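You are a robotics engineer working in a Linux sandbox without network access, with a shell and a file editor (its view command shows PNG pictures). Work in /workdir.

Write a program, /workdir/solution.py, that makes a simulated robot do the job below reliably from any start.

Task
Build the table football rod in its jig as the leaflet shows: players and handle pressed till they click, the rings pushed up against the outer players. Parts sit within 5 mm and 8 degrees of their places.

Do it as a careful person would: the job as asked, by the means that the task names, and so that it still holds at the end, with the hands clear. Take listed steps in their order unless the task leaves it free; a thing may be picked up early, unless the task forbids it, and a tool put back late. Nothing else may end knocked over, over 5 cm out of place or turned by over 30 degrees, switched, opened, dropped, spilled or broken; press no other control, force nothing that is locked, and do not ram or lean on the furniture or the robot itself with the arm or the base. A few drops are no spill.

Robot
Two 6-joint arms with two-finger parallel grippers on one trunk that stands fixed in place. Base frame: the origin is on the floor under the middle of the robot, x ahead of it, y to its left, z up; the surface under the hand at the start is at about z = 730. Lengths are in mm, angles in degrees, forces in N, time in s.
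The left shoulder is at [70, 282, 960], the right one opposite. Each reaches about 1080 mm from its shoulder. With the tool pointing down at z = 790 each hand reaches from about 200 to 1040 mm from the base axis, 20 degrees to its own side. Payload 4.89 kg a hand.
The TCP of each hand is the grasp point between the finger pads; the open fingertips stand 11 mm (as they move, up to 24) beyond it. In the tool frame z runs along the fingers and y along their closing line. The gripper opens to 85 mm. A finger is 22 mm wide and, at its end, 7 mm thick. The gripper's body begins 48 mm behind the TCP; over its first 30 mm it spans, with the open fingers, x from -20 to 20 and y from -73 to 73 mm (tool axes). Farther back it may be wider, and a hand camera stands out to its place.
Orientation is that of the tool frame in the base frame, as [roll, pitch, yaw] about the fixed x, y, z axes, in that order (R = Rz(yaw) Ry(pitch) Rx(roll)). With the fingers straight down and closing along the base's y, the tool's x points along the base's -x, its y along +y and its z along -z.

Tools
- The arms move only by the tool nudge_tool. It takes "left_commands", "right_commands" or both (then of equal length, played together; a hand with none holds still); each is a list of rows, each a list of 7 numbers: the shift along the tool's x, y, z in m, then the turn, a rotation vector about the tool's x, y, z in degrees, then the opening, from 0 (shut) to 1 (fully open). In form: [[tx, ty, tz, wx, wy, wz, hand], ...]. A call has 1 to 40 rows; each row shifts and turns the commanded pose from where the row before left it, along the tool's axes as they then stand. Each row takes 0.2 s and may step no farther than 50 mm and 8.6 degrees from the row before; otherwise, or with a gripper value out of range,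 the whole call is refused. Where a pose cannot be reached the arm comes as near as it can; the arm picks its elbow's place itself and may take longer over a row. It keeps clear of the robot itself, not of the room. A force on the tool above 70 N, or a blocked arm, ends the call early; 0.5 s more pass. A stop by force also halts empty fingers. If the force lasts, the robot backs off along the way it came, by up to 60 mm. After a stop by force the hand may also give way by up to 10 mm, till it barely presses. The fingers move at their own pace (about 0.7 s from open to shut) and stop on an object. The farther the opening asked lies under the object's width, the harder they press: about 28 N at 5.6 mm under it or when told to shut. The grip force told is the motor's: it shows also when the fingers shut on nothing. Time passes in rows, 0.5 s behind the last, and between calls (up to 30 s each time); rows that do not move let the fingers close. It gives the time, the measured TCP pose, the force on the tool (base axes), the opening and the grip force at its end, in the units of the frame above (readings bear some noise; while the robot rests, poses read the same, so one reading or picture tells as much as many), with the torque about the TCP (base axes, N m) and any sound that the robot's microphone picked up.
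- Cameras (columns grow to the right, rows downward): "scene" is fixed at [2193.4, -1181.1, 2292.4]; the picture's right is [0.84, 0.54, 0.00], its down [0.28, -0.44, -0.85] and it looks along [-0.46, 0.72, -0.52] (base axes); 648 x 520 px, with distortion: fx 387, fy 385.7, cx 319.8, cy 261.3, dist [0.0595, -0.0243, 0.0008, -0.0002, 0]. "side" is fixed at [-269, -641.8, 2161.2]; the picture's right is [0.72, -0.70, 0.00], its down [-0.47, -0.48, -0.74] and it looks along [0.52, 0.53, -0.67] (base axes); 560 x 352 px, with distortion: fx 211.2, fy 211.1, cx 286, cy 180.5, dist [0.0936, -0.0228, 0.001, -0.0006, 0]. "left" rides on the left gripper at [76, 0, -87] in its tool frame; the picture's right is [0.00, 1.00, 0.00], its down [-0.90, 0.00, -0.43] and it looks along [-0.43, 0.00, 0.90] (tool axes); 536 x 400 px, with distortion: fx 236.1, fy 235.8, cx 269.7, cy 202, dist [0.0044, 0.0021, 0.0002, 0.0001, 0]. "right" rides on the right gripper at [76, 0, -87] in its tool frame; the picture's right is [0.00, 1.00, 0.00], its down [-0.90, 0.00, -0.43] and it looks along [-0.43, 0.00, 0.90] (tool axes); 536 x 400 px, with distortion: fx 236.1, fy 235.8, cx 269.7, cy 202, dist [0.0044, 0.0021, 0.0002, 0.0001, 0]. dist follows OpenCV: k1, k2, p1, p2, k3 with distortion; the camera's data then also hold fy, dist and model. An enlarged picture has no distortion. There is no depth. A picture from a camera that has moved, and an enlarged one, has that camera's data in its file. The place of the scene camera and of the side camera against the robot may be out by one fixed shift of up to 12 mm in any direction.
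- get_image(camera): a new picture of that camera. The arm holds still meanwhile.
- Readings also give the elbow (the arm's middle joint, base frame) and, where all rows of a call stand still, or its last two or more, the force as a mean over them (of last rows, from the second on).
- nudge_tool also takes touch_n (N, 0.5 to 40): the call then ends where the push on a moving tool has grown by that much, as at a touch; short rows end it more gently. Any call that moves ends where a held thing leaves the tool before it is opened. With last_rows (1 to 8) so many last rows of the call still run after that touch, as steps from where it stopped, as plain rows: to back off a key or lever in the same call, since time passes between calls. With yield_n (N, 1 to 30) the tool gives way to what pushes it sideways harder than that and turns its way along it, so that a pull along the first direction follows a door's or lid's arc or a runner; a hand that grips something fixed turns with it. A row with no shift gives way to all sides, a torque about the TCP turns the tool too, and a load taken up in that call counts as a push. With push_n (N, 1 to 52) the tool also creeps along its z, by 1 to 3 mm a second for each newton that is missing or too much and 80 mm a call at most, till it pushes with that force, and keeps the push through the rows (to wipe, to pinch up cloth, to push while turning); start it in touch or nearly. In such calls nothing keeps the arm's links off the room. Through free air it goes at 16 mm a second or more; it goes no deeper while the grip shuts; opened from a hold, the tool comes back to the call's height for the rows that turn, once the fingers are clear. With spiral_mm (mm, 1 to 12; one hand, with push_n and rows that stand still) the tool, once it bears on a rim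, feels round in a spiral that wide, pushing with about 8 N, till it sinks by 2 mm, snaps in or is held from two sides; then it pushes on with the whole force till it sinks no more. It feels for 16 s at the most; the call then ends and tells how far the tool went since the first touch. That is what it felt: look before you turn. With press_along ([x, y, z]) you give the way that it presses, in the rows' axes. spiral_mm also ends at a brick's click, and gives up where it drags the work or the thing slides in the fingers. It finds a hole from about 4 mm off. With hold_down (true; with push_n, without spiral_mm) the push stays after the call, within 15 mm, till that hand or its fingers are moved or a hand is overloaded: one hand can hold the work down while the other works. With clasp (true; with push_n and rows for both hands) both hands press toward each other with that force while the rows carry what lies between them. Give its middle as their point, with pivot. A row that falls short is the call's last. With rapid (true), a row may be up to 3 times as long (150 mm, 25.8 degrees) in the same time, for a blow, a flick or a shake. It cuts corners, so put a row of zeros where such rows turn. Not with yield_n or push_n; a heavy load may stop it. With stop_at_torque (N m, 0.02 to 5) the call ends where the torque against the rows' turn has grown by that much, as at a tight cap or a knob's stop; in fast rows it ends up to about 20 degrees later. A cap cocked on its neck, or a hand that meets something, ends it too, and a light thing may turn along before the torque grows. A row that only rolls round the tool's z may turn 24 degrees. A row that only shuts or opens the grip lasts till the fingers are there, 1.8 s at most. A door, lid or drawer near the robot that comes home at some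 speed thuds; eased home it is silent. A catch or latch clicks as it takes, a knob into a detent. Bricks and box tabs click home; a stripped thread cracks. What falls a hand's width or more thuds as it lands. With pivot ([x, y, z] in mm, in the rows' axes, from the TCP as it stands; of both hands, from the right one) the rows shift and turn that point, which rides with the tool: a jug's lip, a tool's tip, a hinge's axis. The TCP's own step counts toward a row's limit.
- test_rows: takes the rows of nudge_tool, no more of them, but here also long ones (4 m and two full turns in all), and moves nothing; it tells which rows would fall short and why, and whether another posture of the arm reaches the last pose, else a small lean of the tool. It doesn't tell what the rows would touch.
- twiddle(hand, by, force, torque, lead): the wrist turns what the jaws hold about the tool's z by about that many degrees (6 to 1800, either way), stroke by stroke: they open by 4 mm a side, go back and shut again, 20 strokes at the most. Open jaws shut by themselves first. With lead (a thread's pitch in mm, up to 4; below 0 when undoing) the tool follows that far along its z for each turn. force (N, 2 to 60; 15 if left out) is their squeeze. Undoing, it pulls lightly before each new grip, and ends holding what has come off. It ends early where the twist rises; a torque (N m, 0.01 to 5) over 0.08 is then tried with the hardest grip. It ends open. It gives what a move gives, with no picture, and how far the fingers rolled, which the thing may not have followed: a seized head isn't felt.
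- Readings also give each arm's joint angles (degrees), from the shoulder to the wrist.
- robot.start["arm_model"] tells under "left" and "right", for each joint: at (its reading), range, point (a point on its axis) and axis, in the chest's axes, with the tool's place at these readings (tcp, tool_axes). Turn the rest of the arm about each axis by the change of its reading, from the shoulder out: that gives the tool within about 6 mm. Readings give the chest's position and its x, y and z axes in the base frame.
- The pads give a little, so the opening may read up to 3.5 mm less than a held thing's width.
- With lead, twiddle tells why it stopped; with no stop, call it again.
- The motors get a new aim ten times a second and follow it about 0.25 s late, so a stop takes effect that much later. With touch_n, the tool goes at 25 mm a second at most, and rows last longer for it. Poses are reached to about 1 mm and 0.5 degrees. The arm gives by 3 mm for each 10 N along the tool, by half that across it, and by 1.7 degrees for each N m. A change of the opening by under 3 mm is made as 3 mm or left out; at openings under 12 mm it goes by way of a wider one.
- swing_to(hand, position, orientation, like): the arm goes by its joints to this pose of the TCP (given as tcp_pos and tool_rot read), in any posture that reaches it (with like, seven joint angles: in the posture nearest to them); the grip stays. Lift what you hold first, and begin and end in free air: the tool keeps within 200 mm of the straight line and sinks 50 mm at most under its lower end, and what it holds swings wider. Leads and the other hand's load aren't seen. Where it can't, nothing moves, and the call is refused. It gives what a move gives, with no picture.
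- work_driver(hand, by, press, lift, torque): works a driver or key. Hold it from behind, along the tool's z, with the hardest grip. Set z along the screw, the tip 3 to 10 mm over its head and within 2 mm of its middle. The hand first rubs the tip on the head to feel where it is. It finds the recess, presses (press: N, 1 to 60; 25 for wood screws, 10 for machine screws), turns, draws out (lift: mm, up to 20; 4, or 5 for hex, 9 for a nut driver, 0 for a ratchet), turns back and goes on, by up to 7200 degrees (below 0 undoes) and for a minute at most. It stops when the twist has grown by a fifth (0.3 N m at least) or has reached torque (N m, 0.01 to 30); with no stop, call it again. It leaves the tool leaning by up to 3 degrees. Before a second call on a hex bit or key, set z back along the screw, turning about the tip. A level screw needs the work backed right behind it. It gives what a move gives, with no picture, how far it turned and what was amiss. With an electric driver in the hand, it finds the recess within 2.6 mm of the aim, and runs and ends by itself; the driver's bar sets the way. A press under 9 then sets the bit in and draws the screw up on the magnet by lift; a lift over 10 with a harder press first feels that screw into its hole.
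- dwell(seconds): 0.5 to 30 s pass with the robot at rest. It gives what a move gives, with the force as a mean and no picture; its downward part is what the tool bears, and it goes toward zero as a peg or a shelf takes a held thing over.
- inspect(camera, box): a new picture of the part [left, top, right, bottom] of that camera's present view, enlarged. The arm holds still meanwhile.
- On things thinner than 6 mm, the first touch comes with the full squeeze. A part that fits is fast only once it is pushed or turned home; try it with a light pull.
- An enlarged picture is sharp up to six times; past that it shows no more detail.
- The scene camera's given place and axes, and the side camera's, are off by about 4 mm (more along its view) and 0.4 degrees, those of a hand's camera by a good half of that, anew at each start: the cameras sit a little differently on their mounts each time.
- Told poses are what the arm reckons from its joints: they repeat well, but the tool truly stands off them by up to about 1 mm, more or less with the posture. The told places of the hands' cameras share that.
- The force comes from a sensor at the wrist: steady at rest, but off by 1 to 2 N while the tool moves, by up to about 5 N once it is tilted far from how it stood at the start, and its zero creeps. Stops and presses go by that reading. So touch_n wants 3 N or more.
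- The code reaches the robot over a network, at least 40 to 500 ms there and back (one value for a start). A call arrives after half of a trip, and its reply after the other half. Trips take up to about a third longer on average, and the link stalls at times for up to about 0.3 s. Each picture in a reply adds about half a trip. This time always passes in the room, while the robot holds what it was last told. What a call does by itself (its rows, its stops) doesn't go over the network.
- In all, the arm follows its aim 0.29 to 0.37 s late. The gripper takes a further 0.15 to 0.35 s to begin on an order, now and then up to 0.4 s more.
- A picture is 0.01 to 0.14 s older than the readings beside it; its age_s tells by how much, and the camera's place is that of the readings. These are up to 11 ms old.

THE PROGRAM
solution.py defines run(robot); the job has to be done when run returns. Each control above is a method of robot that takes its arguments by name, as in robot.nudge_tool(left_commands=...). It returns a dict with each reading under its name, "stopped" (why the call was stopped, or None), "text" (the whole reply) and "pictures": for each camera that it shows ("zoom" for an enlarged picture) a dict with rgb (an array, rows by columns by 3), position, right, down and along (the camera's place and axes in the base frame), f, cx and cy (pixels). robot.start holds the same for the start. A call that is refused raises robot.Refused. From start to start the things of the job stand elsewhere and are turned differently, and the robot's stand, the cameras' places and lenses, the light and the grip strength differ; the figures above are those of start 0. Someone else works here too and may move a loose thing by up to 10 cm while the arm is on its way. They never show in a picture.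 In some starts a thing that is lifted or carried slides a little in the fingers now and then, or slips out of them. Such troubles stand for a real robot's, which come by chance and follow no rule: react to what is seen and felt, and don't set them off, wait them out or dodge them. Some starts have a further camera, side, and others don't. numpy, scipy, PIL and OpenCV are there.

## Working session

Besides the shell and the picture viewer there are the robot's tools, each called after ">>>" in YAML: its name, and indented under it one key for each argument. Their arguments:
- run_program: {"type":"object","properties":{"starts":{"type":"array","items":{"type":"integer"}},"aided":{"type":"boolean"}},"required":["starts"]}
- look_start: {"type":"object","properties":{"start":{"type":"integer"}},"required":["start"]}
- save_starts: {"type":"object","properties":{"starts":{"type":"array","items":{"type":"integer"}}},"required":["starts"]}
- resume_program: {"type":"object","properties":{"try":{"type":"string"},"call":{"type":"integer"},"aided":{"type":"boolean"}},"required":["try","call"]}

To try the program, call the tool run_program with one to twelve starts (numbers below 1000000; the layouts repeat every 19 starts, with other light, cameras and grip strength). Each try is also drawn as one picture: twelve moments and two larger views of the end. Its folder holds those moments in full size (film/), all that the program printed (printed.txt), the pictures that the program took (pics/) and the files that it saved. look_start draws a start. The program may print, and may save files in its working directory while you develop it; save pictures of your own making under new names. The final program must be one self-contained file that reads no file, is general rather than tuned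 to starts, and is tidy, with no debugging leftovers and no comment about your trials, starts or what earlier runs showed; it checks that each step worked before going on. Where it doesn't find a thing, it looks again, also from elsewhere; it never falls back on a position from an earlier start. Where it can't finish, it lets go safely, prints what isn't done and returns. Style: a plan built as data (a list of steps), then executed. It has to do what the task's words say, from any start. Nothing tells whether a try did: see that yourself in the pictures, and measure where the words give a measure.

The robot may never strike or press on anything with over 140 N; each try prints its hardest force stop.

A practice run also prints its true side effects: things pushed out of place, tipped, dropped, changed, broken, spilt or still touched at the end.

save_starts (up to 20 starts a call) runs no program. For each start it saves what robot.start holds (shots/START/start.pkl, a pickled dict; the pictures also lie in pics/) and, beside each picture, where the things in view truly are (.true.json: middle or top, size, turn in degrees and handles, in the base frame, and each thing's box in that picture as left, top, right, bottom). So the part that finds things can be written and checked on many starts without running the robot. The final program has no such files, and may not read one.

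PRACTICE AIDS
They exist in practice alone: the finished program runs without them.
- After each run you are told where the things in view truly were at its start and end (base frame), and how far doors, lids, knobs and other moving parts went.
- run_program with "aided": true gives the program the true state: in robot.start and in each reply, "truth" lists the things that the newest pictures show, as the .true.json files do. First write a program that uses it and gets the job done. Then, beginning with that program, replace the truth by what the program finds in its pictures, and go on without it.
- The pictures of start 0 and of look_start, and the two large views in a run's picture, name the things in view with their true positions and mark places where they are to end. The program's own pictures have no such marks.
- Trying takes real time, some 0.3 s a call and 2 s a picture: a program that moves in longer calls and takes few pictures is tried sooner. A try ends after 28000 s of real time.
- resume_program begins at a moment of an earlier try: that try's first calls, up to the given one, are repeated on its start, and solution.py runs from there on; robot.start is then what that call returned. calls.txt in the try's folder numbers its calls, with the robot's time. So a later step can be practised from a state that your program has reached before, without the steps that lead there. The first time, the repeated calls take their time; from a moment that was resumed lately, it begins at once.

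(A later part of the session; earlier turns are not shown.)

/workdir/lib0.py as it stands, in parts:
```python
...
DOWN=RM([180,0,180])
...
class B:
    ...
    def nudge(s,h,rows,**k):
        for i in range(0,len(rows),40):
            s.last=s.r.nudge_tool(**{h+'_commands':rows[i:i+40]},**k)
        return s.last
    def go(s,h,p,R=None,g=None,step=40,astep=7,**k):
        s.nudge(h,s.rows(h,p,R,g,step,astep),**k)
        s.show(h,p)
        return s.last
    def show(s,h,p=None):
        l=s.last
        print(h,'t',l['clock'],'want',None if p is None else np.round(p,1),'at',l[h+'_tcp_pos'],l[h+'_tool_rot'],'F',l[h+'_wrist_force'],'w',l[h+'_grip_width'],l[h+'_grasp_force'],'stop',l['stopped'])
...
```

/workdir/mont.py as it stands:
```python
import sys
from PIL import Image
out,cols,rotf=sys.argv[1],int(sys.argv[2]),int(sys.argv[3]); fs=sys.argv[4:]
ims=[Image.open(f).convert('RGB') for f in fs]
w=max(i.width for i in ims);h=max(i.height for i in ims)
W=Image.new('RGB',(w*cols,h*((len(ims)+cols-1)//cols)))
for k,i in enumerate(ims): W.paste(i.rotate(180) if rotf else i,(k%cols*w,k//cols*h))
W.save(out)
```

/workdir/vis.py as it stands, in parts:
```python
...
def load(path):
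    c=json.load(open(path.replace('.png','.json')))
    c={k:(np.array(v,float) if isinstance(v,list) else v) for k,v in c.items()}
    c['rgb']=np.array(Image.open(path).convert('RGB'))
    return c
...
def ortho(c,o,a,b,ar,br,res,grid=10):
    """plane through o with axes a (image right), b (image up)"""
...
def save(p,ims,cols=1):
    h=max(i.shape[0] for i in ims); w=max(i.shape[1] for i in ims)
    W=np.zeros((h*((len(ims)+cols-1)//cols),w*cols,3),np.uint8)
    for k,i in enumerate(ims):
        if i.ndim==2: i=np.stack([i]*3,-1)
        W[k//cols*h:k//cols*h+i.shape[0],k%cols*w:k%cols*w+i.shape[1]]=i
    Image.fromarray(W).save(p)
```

```bash
cd /workdir; grep -v "^left\|elbow\|chest\|head pan" runs/005_start1/printed.txt | cut -c1-170 | grep -v "want \[" | head -60; ls runs/005_start1/pics/*zoom.png;  python3 mont.py v/a.png 3 1 $(ls runs/005_start1/pics/*zoom.png )
```

```text
right t 8.6 want None at [450.5, -370.6, 741.3] [-180.0, 0.0, 179.9] F [0.1, -0.5, 1.0] w 85.2 0.1 stop stopped in row 14 (right hand): the force on the tool changed by a
['clock: 8.6', 'left_tcp_pos: [579.3, 369.1, 1073.1]'] dict_keys([])
right t 10.0 want None at [450.5, -370.6, 741.4] [-180.0, 0.0, 179.9] F [-0.3, -0.6, 0.5] w 85.2 0.0 stop None
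right t 15.9 want None at [449.4, -370.1, 750.9] [-180.0, 0.0, 179.9] F [0.4, -0.1, 0.2] w 51.3 0.0 stop stopped in row 9 (right hand): the force on the tool changed by a
['clock: 15.9', 'left_tcp_pos: [579.3, 369.1, 1073.1]'] dict_keys([])
right t 17.3 want None at [449.5, -370.2, 750.9] [-180.0, 0.0, 179.9] F [0.3, -0.1, -0.1] w 51.3 0.1 stop None
right t 22.8 want None at [450.5, -370.4, 753.5] [-180.0, 0.0, -179.6] F [0.2, 0.0, 0.7] w 34.5 0.1 stop stopped in row 8 (right hand): the force on the tool changed by a
['clock: 22.8', 'left_tcp_pos: [579.3, 369.1, 1073.1]'] dict_keys([])
right t 24.2 want None at [450.5, -370.4, 753.5] [-180.0, 0.0, -179.6] F [-0.1, -0.2, 0.2] w 34.5 0.0 stop None
right t 29.7 want None at [449.2, -369.0, 754.0] [-180.0, 0.0, 179.9] F [-0.1, 0.0, 0.5] w 25.2 0.0 stop stopped in row 8 (right hand): the force on the tool changed by a
['clock: 29.7', 'left_tcp_pos: [579.3, 369.1, 1073.1]'] dict_keys([])
right t 31.1 want None at [449.3, -369.0, 754.0] [-180.0, 0.0, 179.9] F [-0.2, -0.1, 0.2] w 25.2 0.0 stop None
right t 36.5 want None at [450.1, -370.2, 754.4] [-180.0, 0.0, 179.9] F [0.2, 0.1, 0.1] w 16.5 0.1 stop stopped in row 8 (right hand): the force on the tool changed by as
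['clock: 36.5', 'left_tcp_pos: [579.3, 369.1, 1073.1]'] dict_keys([])
right t 37.9 want None at [450.1, -370.2, 754.4] [-180.0, 0.0, 179.9] F [0.0, 0.1, 0.3] w 16.5 0.1 stop None
right t 43.3 want None at [449.9, -369.9, 754.1] [-180.0, 0.0, 179.9] F [0.5, 0.1, 0.9] w 0.0 18.4 stop stopped in row 8 (right hand): the force on the tool changed by as
['clock: 43.3', 'left_tcp_pos: [579.3, 369.1, 1073.1]'] dict_keys([])
right t 44.7 want None at [449.8, -369.9, 754.1] [-180.0, 0.0, 179.9] F [0.3, 0.1, 0.2] w 0.0 18.9 stop None
clock: 43.3
right_tcp_pos: [449.9, -369.9, 754.1]
right_tool_rot: [-180.0, 0.0, 179.9]
right_wrist_force: [0.5, 0.1, 0.9]
right_moment: [-0.02, 0.0, 0.02]
right_grip_width: 0.0
right_grasp_force: 18.4
right_joint angles: [-12.6, 18.2, 0.0, 141.4, 159.6, 90.0, -12.5]
right joints allow a turn about the tool's z of: [180.0, -160.0]
stopped in row 8 (right hand): the force on the tool changed by as much as was asked; the commanded pose now lies on the row's line, as far along as the tool got
right t 54.0 want None at [479.7, -208.8, 784.2] [179.5, 0.0, 179.9] F [0.1, 3.1, -1.1] w 0.0 18.8 stop stopped in row 22 (right hand): the force on the tool changed by a
right t 55.4 want None at [479.7, -208.8, 784.2] [179.5, 0.0, 179.9] F [0.0, 3.0, -1.2] w 0.0 18.7 stop None
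right t 64.4 want None at [480.0, -30.0, 785.4] [179.3, -0.2, -179.8] F [-0.4, -0.4, 1.2] w 0.0 18.9 stop stopped in row 22 (right hand): the force on the tool changed by
right t 65.8 want None at [480.0, -30.0, 785.5] [179.3, -0.2, -179.8] F [0.0, -0.4, 0.4] w 0.0 17.7 stop None
right t 76.3 want None at [480.4, -119.3, 766.1] [179.9, 0.2, -179.8] F [0.3, 0.3, 0.7] w 0.0 18.5 stop stopped in row 32 (right hand): the force on the tool changed by a
right t 77.7 want None at [480.3, -119.3, 766.1] [179.9, 0.2, -179.8] F [0.1, 0.1, 0.2] w 0.0 18.8 stop None
right t 85.5 want None at [411.6, -210.5, 794.3] [180.0, 0.0, -179.9] F [-0.4, -0.1, 0.5] w 0.0 18.6 stop stopped in row 18 (right hand): the force on the tool changed by
right t 86.9 want None at [411.6, -210.5, 794.3] [180.0, 0.0, -179.9] F [-0.3, -0.1, 0.4] w 0.0 18.5 stop None
right t 94.9 want None at [419.9, -228.1, 788.4] [-179.8, 0.2, -179.9] F [0.3, 0.2, 0.6] w 0.0 18.2 stop stopped in row 21 (right hand): the force on the tool changed by 
right t 96.3 want None at [419.9, -228.1, 788.4] [-179.8, 0.2, -179.9] F [-0.1, 0.2, -0.2] w 0.0 18.2 stop None
right t 105.6 want None at [547.9, -209.6, 781.7] [179.8, 0.1, -179.9] F [-0.4, -0.4, 0.3] w 0.0 18.0 stop stopped in row 25 (right hand): the force on the tool changed b
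right t 107.0 want None at [547.9, -209.6, 781.7] [179.8, 0.2, -179.9] F [-0.1, -0.3, 0.3] w 0.0 18.8 stop None
runs/005_start1/pics/077_zoom.png
runs/005_start1/pics/081_zoom.png
runs/005_start1/pics/084_zoom.png
runs/005_start1/pics/088_zoom.png
runs/005_start1/pics/091_zoom.png
runs/005_start1/pics/093_zoom.png
```

View /workdir/v/a.png

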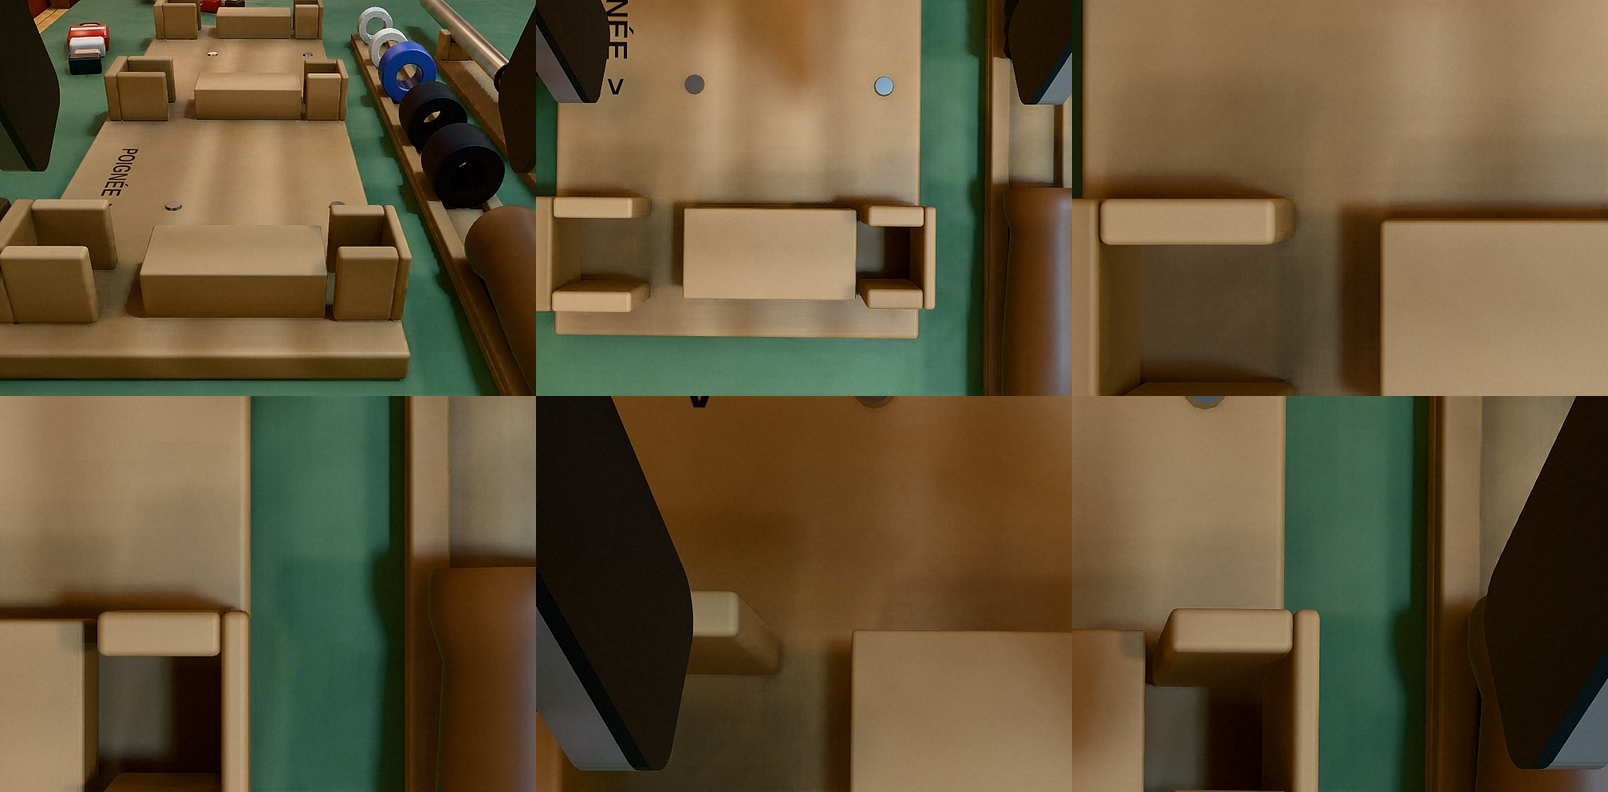

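```bash
cd /workdir; python3 -c "
from vis import *
P='runs/005_start1/pics/'
ims=[]
for f,z in [('081',770),('081',762)]:
    c=load(P+f+'_zoom.png')
    ims.append(ortho(c,[0,0,z],[1,0,0],[0,1,0],(390,570),(-265,-195),0.125))
c=load(P+'077_zoom.png')
ims.append(ortho(c,[0,-247,0],[1,0,0],[0,0,1],(390,570),(725,785),0.125))
save('v/a.png',ims)
"
```

```text
(no output)
```

View /workdir/v/a.png

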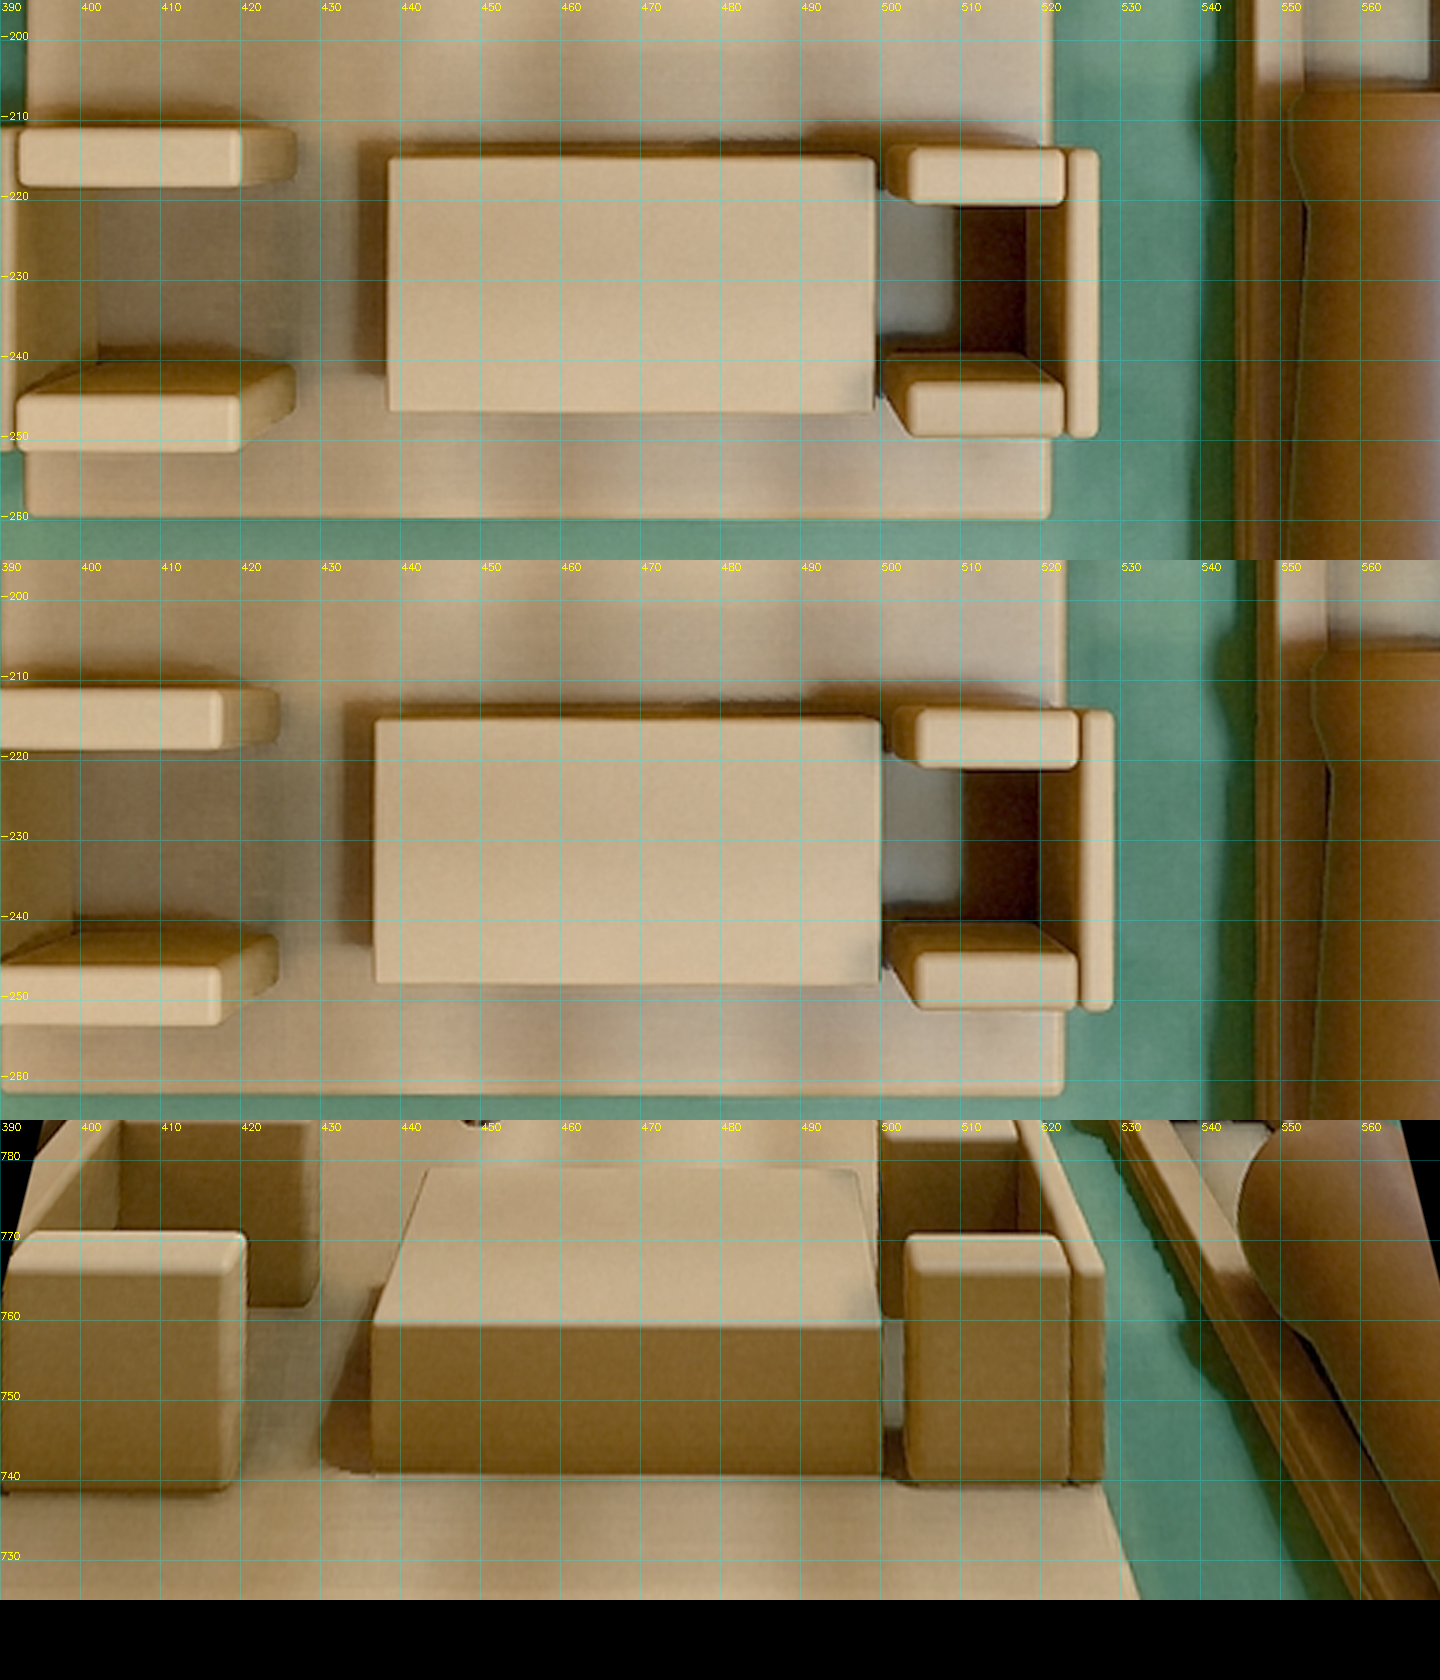

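```bash
cd /workdir; python3 -c "
from vis import *
P='runs/004_start1/pics/'
ims=[]
c=load(P+'017_right.png'); ims.append(ortho(c,[0,0,761],[0,-1,0],[1,0,0],(-200,280),(380,540),0.3,20))
c=load(P+'021_right.png'); ims.append(ortho(c,[0,0,742],[0,-1,0],[1,0,0],(-200,280),(380,540),0.3,20))
c=load('shots/1/pics/000_right.png'); ims.append(ortho(c,[0,0,758],[0,-1,0],[1,0,0],(-260,420),(540,660),0.425,20))
save('v/a.png',ims)
ims=[]
for f,cx,yaw in [('027',(344,-220),-4),('030',(307,-75),-1)]:
    c=load(P+f+'_zoom.png'); y=np.radians(yaw)
    ims.append(ortho(c,[*cx,743],[-np.sin(y),np.cos(y),0],[-np.cos(y),-np.sin(y),0],(-75,75),(-25,25),0.11,5))
save('v/b.png',ims)
"
```

```text
(no output)
```

View /workdir/v/a.png

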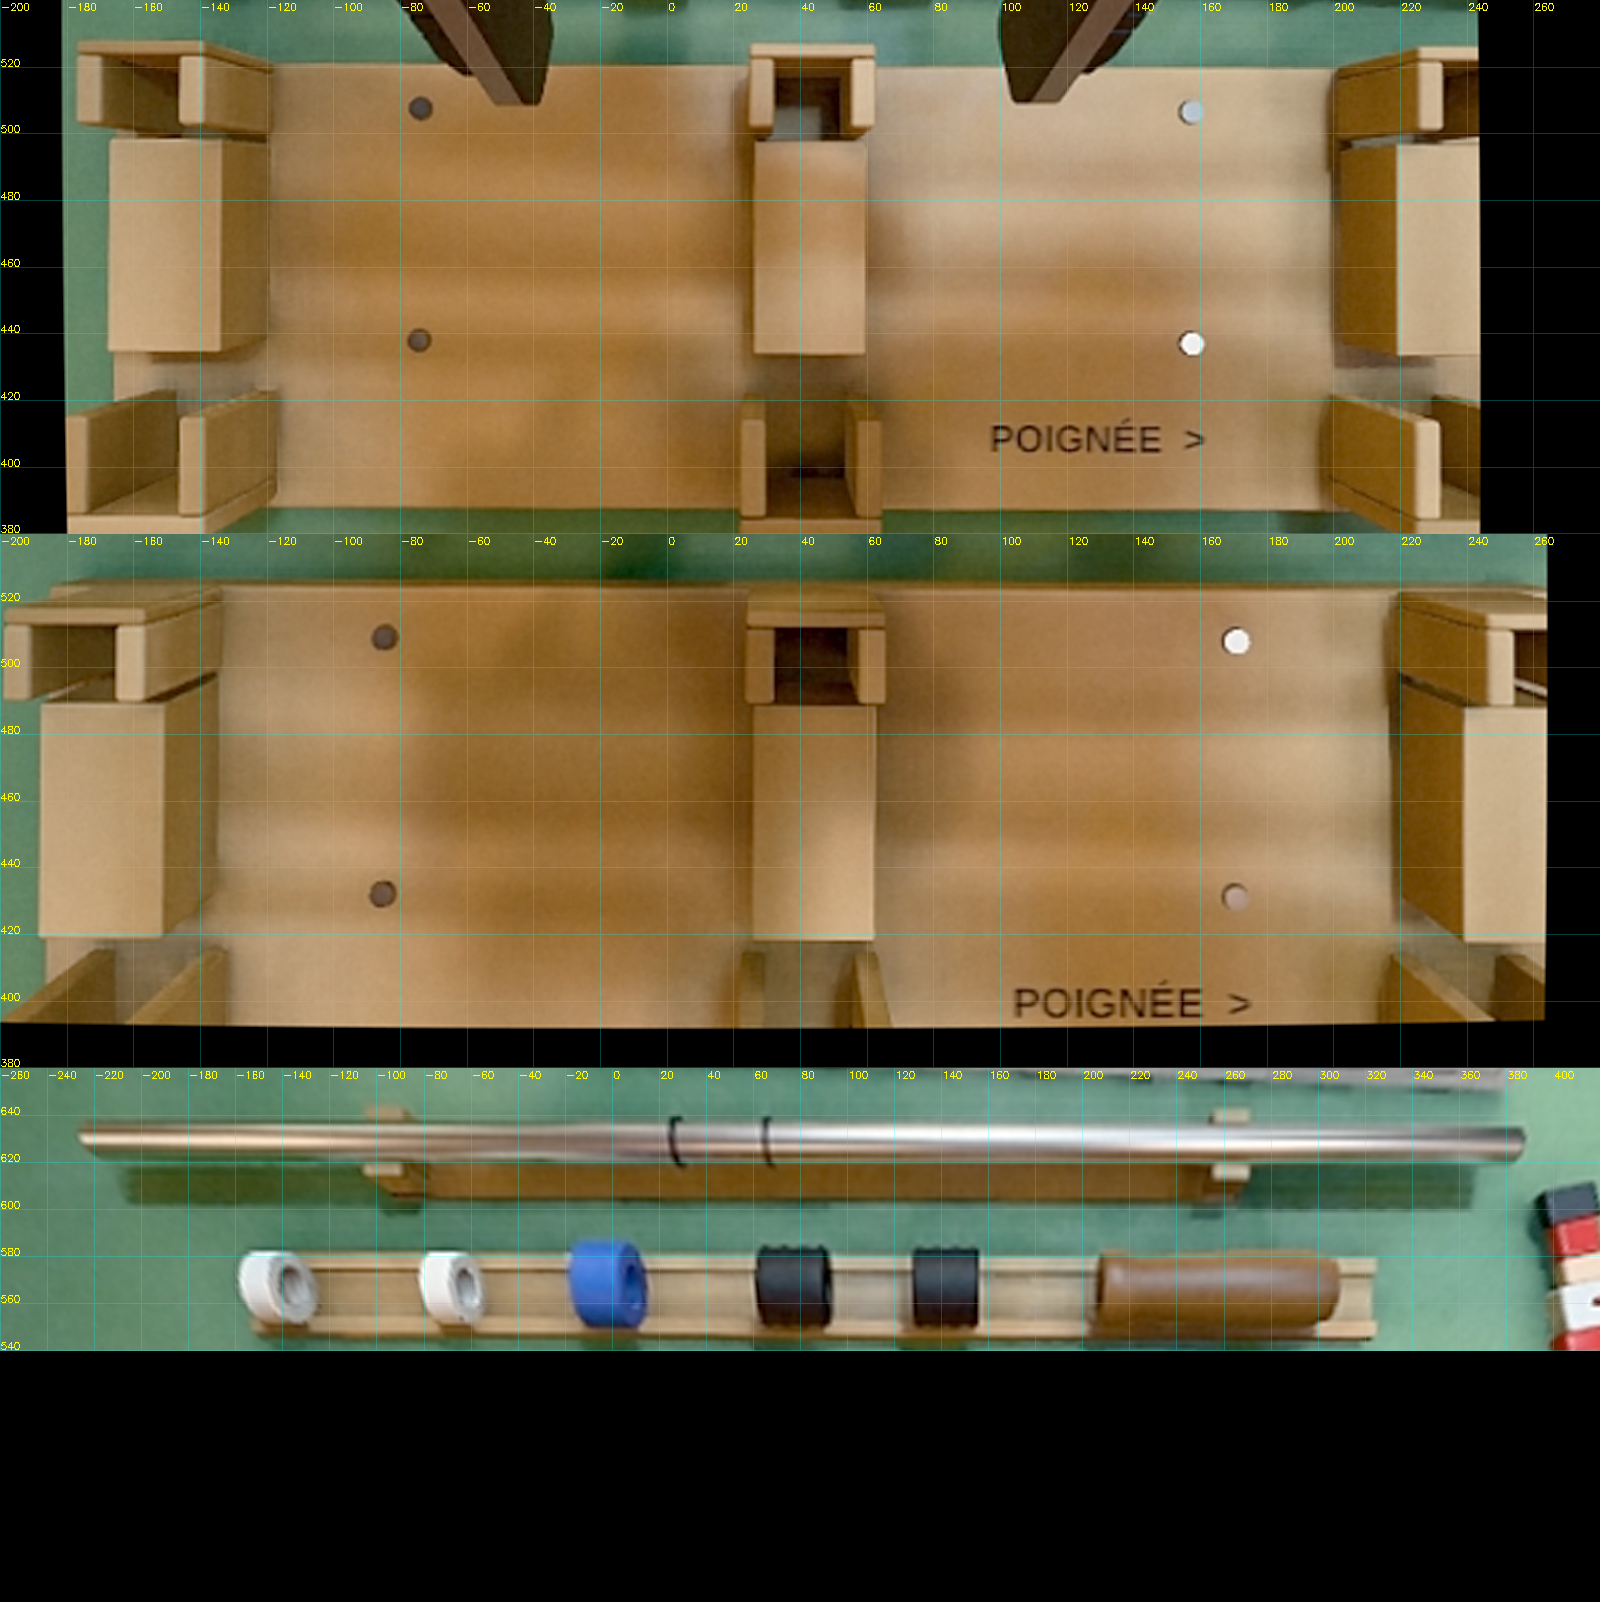

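View /workdir/v/b.png

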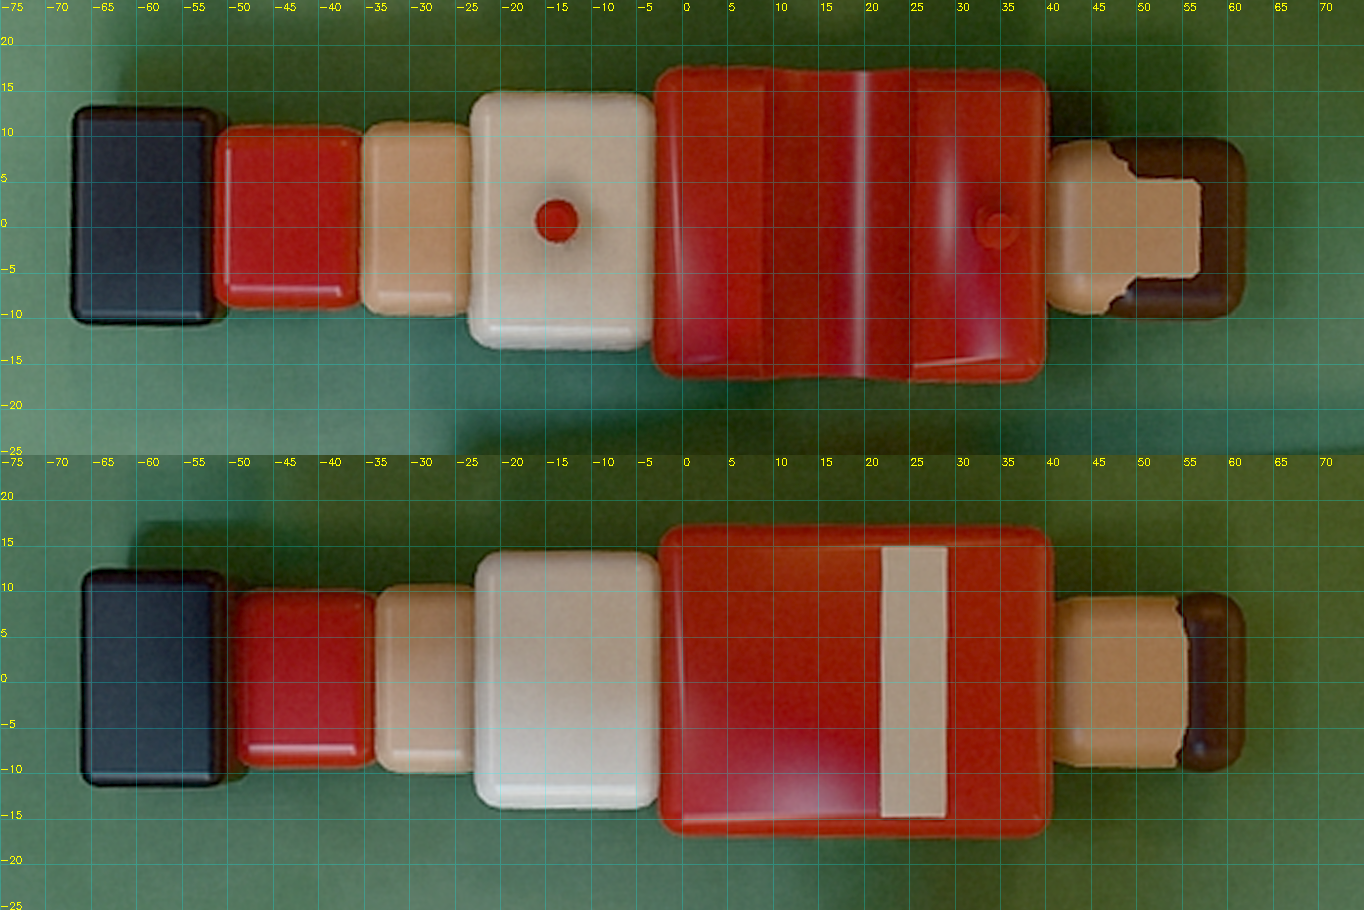

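```bash
cd /workdir; cat lib0.py > solution.py; cat >> solution.py <<'EOF'
def run(robot):
    b=B(robot)
    h='right'
    for tgt in ([450,-300,850],[470,-250,830]):
        for i in range(5): b.go(h,tgt,DOWN)
    print('open loop')
    for d in (0.0003,0.0003,0.001,0.001,0.003,0.003,0.01,0.01):
        b.nudge(h,[[0,d,0,0,0,0,1]]); b.show(h)
    b.nudge(h,[[0,0,0.002,0,0,0,1]]*10); b.show(h)
    b.nudge(h,[[0,0,-0.002,0,0,0,1]]*10); b.show(h)
    b.nudge(h,[[0,0,0.002,0,0,0,1]]*10); b.show(h)
    b.nudge(h,[[0,0,-0.002,0,0,0,1]]*10); b.show(h)
    b.nudge(h,[[0,0,0.02,0,0,0,1]]); b.show(h)
    b.nudge(h,[[0,0,-0.02,0,0,0,1]]); b.show(h)
    b.nudge(h,[[0,0,0.02,0,0,0,1]],touch_n=5); b.show(h)
    b.nudge(h,[[0,0,-0.02,0,0,0,1]],touch_n=5); b.show(h)
    b.nudge(h,[[0,0,0.0,0,0,0,1]]*5); b.show(h)
    b.nudge(h,[[0,0,0.0,0,0,0,.5]]); b.show(h)
    b.nudge(h,[[0,0,0.0,0,0,0,.4]]); b.show(h)
EOF
```

```text
(no output)
```

>>> run_program:
  starts: [1]
  aided: true

```text
start 1: the program ran to its end; ended at 40 s after 29 calls; force stops 0; side effects: none; picture: runs/006_start1/film.png
truly, at the start (base frame, mm): player back shell middle [395.0, 318.0, 739.0], turned -118.0 degrees; player back shell middle [344.0, -220.0, 739.0], turned -4.0 degrees; player back shell middle [558.0, -427.0, 739.0], turned 103.0 degrees; football rod middle [631.0, -80.0, 758.0], turned 0.0 degrees; spacer middle [572.0, 74.0, 749.0], turned 0.0 degrees; buffer middle [572.0, -74.0, 751.0], turned 91.0 degrees; spacer middle [572.0, 149.0, 749.0], turned 0.0 degrees; buffer middle [572.0, -139.0, 751.0], turned -90.0 degrees; bearing middle [572.0, 5.0, 753.0], turned 180.0 degrees; player front shell middle [325.0, 133.0, 737.0], turned 11.0 degrees;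 player front shell middle [307.0, -75.0, 737.0], turned -1.0 degrees; player front shell middle [323.0, -465.0, 737.0], turned 11.0 degrees; rod handle middle [572.0, -255.0, 750.0], turned -2.0 degrees; leaflet middle [770.0, -185.0, 863.0], turned -92.0 degrees
truly, at the end (base frame, mm): player back shell middle [395.0, 318.0, 739.0], turned -118.0 degrees; player back shell middle [344.0, -220.0, 739.0], turned -4.0 degrees; player back shell middle [558.0, -427.0, 739.0], turned 103.0 degrees; football rod middle [631.0, -80.0, 758.0], turned 0.0 degrees; spacer middle [572.0, 74.0, 749.0], turned 0.0 degrees; buffer middle [572.0, -74.0, 751.0], turned 91.0 degrees; spacer middle [572.0, 149.0, 749.0], turned 0.0 degrees; buffer middle [572.0, -139.0, 751.0], turned -90.0 degrees; bearing middle [572.0, 5.0, 753.0], turned 180.0 degrees; player front shell middle [325.0, 133.0, 737.0], turned 11.0 degrees; player front shell middle [307.0, -75.0, 737.0], turned -1.0 degrees; player front shell middle [323.0, -465.0, 737.0], turned 11.0 degrees; rod handle middle [572.0, -255.0, 750.0], turned -2.0 degrees; leaflet middle [770.0, -185.0, 863.0], turned -92.0 degrees
0.1] w 85.2 0.0 stop None
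right t 9.3 want [ 470 -250  830] at [470.2, -249.8, 829.8] [180.0, 0.0, 179.9] F [-0.5, -0.6, -0.2] w 85.2 0.2 stop None
right t 10.3 want [ 470 -250  830] at [469.5, -250.4, 830.7] [180.0, 0.0, -179.6] F [0.1, -0.3, -0.5] w 85.2 0.2 stop None
right t 11.3 want [ 470 -250  830] at [469.5, -250.4, 829.6] [180.0, 0.0, 179.9] F [0.0, -0.6, -0.3] w 85.2 0.0 stop None
open loop
right t 12.3 want None at [470.2, -249.9, 829.5] [180.0, 0.0, 179.9] F [-0.4, -0.6, 0.0] w 85.2 0.1 stop None
right t 13.3 want None at [470.2, -249.9, 829.6] [180.0, 0.0, 179.9] F [-0.3, -0.6, 0.0] w 85.2 0.0 stop None
right t 14.3 want None at [470.5, -248.9, 829.5] [180.0, 0.0, 179.9] F [0.2, -0.5, -0.2] w 85.2 0.0 stop None
right t 15.3 want None at [470.5, -247.7, 829.6] [180.0, 0.0, 179.9] F [-0.2, -1.0, -0.2] w 85.2 0.0 stop None
right t 16.3 want None at [469.8, -244.7, 829.6] [180.0, 0.0, 179.9] F [-0.4, -0.4, -0.3] w 85.2 0.0 stop None
right t 17.2 want None at [470.2, -241.8, 829.7] [180.0, 0.0, 179.9] F [-0.1, -0.2, -0.4] w 85.2 0.2 stop None
right t 18.2 want None at [470.2, -231.4, 829.6] [180.0, 0.0, 179.9] F [0.1, -0.5, -0.5] w 85.2 0.1 stop None
right t 19.2 want None at [469.6, -221.5, 829.4] [180.0, 0.0, 179.9] F [-0.2, -0.5, 0.0] w 85.2 0.0 stop None
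right t 22.0 want None at [470.8, -221.5, 809.9] [180.0, 0.0, 179.9] F [-0.4, -0.4, 0.2] w 85.2 0.3 stop None
right t 24.8 want None at [470.1, -221.5, 830.2] [180.0, 0.0, 179.9] F [-0.4, -0.5, -0.5] w 85.2 0.1 stop None
right t 27.6 want None at [470.5, -221.4, 809.6] [180.0, 0.1, 179.9] F [0.0, -0.2, 0.0] w 85.2 0.1 stop None
right t 30.4 want None at [470.0, -221.6, 830.3] [180.0, 0.0, 179.9] F [-0.1, -0.1, -0.6] w 85.2 0.1 stop None
right t 31.4 want None at [470.3, -221.5, 809.9] [180.0, 0.0, 179.9] F [-0.3, 0.0, 0.2] w 85.2 0.0 stop None
right t 32.4 want None at [469.4, -221.6, 829.6] [180.0, 0.1, 179.9] F [0.1, -0.6, -0.5] w 85.2 0.0 stop None
right t 34.0 want None at [470.1, -221.5, 810.3] [180.0, 0.0, 179.9] F [-0.3, -0.5, -0.3] w 85.2 0.0 stop None
right t 35.5 want None at [469.7, -221.4, 829.6] [180.0, 0.1, 179.9] F [-0.3, -0.4, -0.2] w 85.2 0.1 stop None
right t 37.3 want None at [469.7, -221.4, 829.6] [180.0, 0.0, 179.9] F [-0.2, -0.6, 0.0] w 85.2 0.0 stop None
right t 38.9 want None at [469.7, -221.4, 829.6] [180.0, 0.0, 179.9] F [-0.2, -0.6, -0.2] w 42.3 0.1 stop None
right t 40.3 want None at [469.7, -221.4, 829.6] [180.0, 0.0, 179.9] F [-0.3, -0.4, -0.2] w 34.5 0.0 stop None
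```

```bash
cd /workdir; cut -c1-120 $(ls -d runs/* | tail -1)/printed.txt
```

```text
right t 2.2 want [ 450 -300  850] at [450.9, -299.8, 849.8] [179.9, 0.0, 179.9] F [0.1, -0.3, 0.3] w 85.2 0.0 stop None
right t 3.2 want [ 450 -300  850] at [449.9, -299.6, 850.0] [-180.0, 0.0, 179.9] F [0.5, 0.0, 0.0] w 85.2 0.1 stop None
right t 4.2 want [ 450 -300  850] at [449.8, -300.5, 849.7] [-180.0, 0.0, 179.9] F [0.4, -0.1, 0.2] w 85.2 0.0 stop None
right t 5.2 want [ 450 -300  850] at [449.8, -300.5, 849.7] [-180.0, 0.0, -179.6] F [0.5, -0.1, 0.3] w 85.2 0.1 stop Non
right t 6.2 want [ 450 -300  850] at [449.7, -299.6, 850.5] [180.0, 0.0, 179.9] F [-0.2, -0.5, 0.0] w 85.2 0.0 stop None
right t 7.4 want [ 470 -250  830] at [470.4, -249.7, 829.8] [-179.9, 0.0, 179.9] F [-0.1, -0.1, -0.1] w 85.2 0.0 stop No
right t 8.3 want [ 470 -250  830] at [470.2, -249.8, 829.8] [180.0, 0.0, 179.9] F [-0.5, -0.4, 0.1] w 85.2 0.0 stop None
right t 9.3 want [ 470 -250  830] at [470.2, -249.8, 829.8] [180.0, 0.0, 179.9] F [-0.5, -0.6, -0.2] w 85.2 0.2 stop Non
right t 10.3 want [ 470 -250  830] at [469.5, -250.4, 830.7] [180.0, 0.0, -179.6] F [0.1, -0.3, -0.5] w 85.2 0.2 stop No
right t 11.3 want [ 470 -250  830] at [469.5, -250.4, 829.6] [180.0, 0.0, 179.9] F [0.0, -0.6, -0.3] w 85.2 0.0 stop Non
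open loop
right t 12.3 want None at [470.2, -249.9, 829.5] [180.0, 0.0, 179.9] F [-0.4, -0.6, 0.0] w 85.2 0.1 stop None
right t 13.3 want None at [470.2, -249.9, 829.6] [180.0, 0.0, 179.9] F [-0.3, -0.6, 0.0] w 85.2 0.0 stop None
right t 14.3 want None at [470.5, -248.9, 829.5] [180.0, 0.0, 179.9] F [0.2, -0.5, -0.2] w 85.2 0.0 stop None
right t 15.3 want None at [470.5, -247.7, 829.6] [180.0, 0.0, 179.9] F [-0.2, -1.0, -0.2] w 85.2 0.0 stop None
right t 16.3 want None at [469.8, -244.7, 829.6] [180.0, 0.0, 179.9] F [-0.4, -0.4, -0.3] w 85.2 0.0 stop None
right t 17.2 want None at [470.2, -241.8, 829.7] [180.0, 0.0, 179.9] F [-0.1, -0.2, -0.4] w 85.2 0.2 stop None
right t 18.2 want None at [470.2, -231.4, 829.6] [180.0, 0.0, 179.9] F [0.1, -0.5, -0.5] w 85.2 0.1 stop None
right t 19.2 want None at [469.6, -221.5, 829.4] [180.0, 0.0, 179.9] F [-0.2, -0.5, 0.0] w 85.2 0.0 stop None
right t 22.0 want None at [470.8, -221.5, 809.9] [180.0, 0.0, 179.9] F [-0.4, -0.4, 0.2] w 85.2 0.3 stop None
right t 24.8 want None at [470.1, -221.5, 830.2] [180.0, 0.0, 179.9] F [-0.4, -0.5, -0.5] w 85.2 0.1 stop None
right t 27.6 want None at [470.5, -221.4, 809.6] [180.0, 0.1, 179.9] F [0.0, -0.2, 0.0] w 85.2 0.1 stop None
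right t 30.4 want None at [470.0, -221.6, 830.3] [180.0, 0.0, 179.9] F [-0.1, -0.1, -0.6] w 85.2 0.1 stop None
right t 31.4 want None at [470.3, -221.5, 809.9] [180.0, 0.0, 179.9] F [-0.3, 0.0, 0.2] w 85.2 0.0 stop None
right t 32.4 want None at [469.4, -221.6, 829.6] [180.0, 0.1, 179.9] F [0.1, -0.6, -0.5] w 85.2 0.0 stop None
right t 34.0 want None at [470.1, -221.5, 810.3] [180.0, 0.0, 179.9] F [-0.3, -0.5, -0.3] w 85.2 0.0 stop None
right t 35.5 want None at [469.7, -221.4, 829.6] [180.0, 0.1, 179.9] F [-0.3, -0.4, -0.2] w 85.2 0.1 stop None
right t 37.3 want None at [469.7, -221.4, 829.6] [180.0, 0.0, 179.9] F [-0.2, -0.6, 0.0] w 85.2 0.0 stop None
right t 38.9 want None at [469.7, -221.4, 829.6] [180.0, 0.0, 179.9] F [-0.2, -0.6, -0.2] w 42.3 0.1 stop None
right t 40.3 want None at [469.7, -221.4, 829.6] [180.0, 0.0, 179.9] F [-0.3, -0.4, -0.2] w 34.5 0.0 stop None
```

```bash
cd /workdir; cat > lib1.py <<'EOF'
import numpy as np, json, pickle
from scipy.spatial.transform import Rotation as Rot
def RM(rpy): return Rot.from_euler('xyz', rpy, degrees=True).as_matrix()
DOWN=RM([180,0,180])
def rot(ax,deg): return Rot.from_rotvec(np.radians(deg)*np.array({'x':[1,0,0],'y':[0,1,0],'z':[0,0,1]}[ax],float)).as_matrix()
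def ori(yaw,tilt=0): return rot('z',yaw)@rot('y',tilt)@DOWN
class A:
    def __init__(s,robot,h):
        s.r=robot; s.h=h; s.last=robot.start; s.g=robot.start[h+'_grip_width']/85 if robot.start[h+'_grasp_force']<5 else 0
        s.g=min(s.g,1)
        s.p,s.R=s.pose()
        s.yaw=np.degrees(np.arctan2(-s.R[1,0],-s.R[0,0])); s.tilt=0
    def pose(s): return np.array(s.last[s.h+'_tcp_pos'],float), RM(s.last[s.h+'_tool_rot'])
    def call(s,rows,tag='',**k):
        s.last=s.r.nudge_tool(**{s.h+'_commands':[[float(v) for v in r] for r in rows]},**k)
        l=s.last;h=s.h
        extra=[t for t in l['text'].split('\n') if not t.startswith(('left','right','chest','head pan','clock'))]
        if tag or extra: print(tag,h[0],'t',l['clock'],'at',l[h+'_tcp_pos'],l[h+'_tool_rot'],'F',l[h+'_wrist_force'],'M',l[h+'_moment'],'w',l[h+'_grip_width'],l[h+'_grasp_force'],' | '.join(extra)[:260].replace('the force on the tool changed by as much as was asked; the commanded pose now lies on the row\'s line, as far along as the tool got','touch'))
    def go(s,p=None,yaw=None,tilt=None,w=None,step=40,tag='',rest=0,**k):
        p=s.p if p is None else np.array(p,float)
        yaw=s.yaw if yaw is None else yaw; tilt=s.tilt if tilt is None else tilt
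        if w is not None: s.g=w/85
        n=int(max(1,np.ceil(np.linalg.norm(p-s.p)/step),np.ceil(np.hypot(yaw-s.yaw,tilt-s.tilt)/7.5)))
        rows=[];R0=s.R
        for i in range(1,n+1):
            R1=ori(s.yaw+(yaw-s.yaw)*i/n,s.tilt+(tilt-s.tilt)*i/n)
            rows.append([*(R0.T@(p-s.p)/n/1000),*Rot.from_matrix(R0.T@R1).as_rotvec(degrees=True),s.g]); R0=R1
        rows+=[[0,0,0,0,0,0,s.g]]*rest
        for i in range(0,len(rows),40):
            s.call(rows[i:i+40],tag,**k)
            if s.last['stopped']: break
        m,Rm=s.pose()
        if s.last['stopped'] and np.linalg.norm(p-s.p)>0:
            d=(p-s.p)/np.linalg.norm(p-s.p); s.p=s.p+d*((m-s.p)@d)
        elif 'push_n' in k or 'yield_n' in k: s.p=m
        else: s.p=p
        s.R=R0; s.yaw=yaw; s.tilt=tilt
        return s.last
    def by(s,d,**k): return s.go(s.p+np.array(d,float),**k)
    def grip(s,w,tag=''): return s.go(w=w,tag=tag)
    def pic(s): return s.r.get_image(camera=s.h)
    def zoom(s,pt,half):
        p,R=s.pose(); d=R.T@(np.array(pt)-p)-[76,0,-87]
        z=d@[-.43,0,.903]; u=269.7+236*d[1]/z; v=202+236*(d@[-.903,0,-.43])/z
        return s.r.inspect(camera=s.h,box=[int(max(0,u-half)),int(max(0,v-half*.75)),int(min(536,u+half)),int(min(400,v+half*.75))])
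    def truth(s,name):
        for t in s.last['truth']:
            if name in t['name']: print('   truth',t['name'],t['centre'],t['yaw'],t['tilt'],t['foot_top_z'])
def wrap(a): return (a+180)%360-180
EOF
cat lib1.py > solution.py; cat >> solution.py <<'EOF'
def run(robot):
    L,Rr=A(robot,'left'),A(robot,'right')
    T=robot.start['truth']
    rod=[t for t in T if t['name']=='football rod'][0]['centre']
    J=np.array([rod[0]-173.5,rod[1]+40])
    def shell(a,t,ny,front):
        hd=wrap(t['yaw']+90); u=np.array([np.cos(np.radians(hd)),np.sin(np.radians(hd))])
        g=np.array(t['centre'][:2])-12.5*u
        a.go([*g,830],hd,w=46)
        a.go([*g,755.5],step=10,touch_n=8,tag='down')
        a.grip(0,'grip')
        a.by([0,0,70],step=20,tag='up')
        a.go([J[0]-12.5,ny,825],0)
        a.pic()
        z=786.5+(14 if front else 0)
        a.go([J[0]-12.5,ny,z+14],tag='over')
        a.go([J[0]-12.5,ny,z-4],step=2,touch_n=5,tag='set')
        a.go(rest=2,tag='rest')
        if front:
            a.go(rest=8,push_n=25,tag='press'); a.go(rest=2,tag='rest')
        a.grip(40,'open')
        a.by([0,0,50],step=20)
        a.zoom([J[0],ny,775],100)
    B=sorted([t for t in T if 'back' in t['name']],key=lambda t:-t['centre'][1])
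    F=sorted([t for t in T if 'front' in t['name']],key=lambda t:-t['centre'][1])
    shell(L,B[0],J[1]+190,0); L.go([450,400,950],0)
    shell(Rr,B[1],J[1],0); shell(Rr,B[2],J[1]-190,0)
    a=Rr
    a.go([rod[0],rod[1]-12,850],90,w=36)
    a.go([rod[0],rod[1]-12,772],step=10,touch_n=8,tag='down')
    a.grip(0,'grip'); a.by([0,0,60],step=10,tag='up',rest=2)
    a.pic()
    a.go([J[0]+20,rod[1]-12,832],step=20,tag='over'); a.pic()
    a.go([J[0]+20,rod[1]-12,805],step=10,tag='over');
    a.go([J[0]+20,rod[1]-12,780],step=2,touch_n=8,tag='set'); a.go(rest=2,tag='rest')
    a.grip(36); a.by([0,0,50]); a.zoom([J[0]+20,J[1],775],70)
    shell(Rr,F[1],J[1],1); shell(Rr,F[2],J[1]-190,1); Rr.go([450,-400,950],0)
    shell(L,F[0],J[1]+190,1); L.go([450,400,950],0)
EOF
```

```text
(no output)
```

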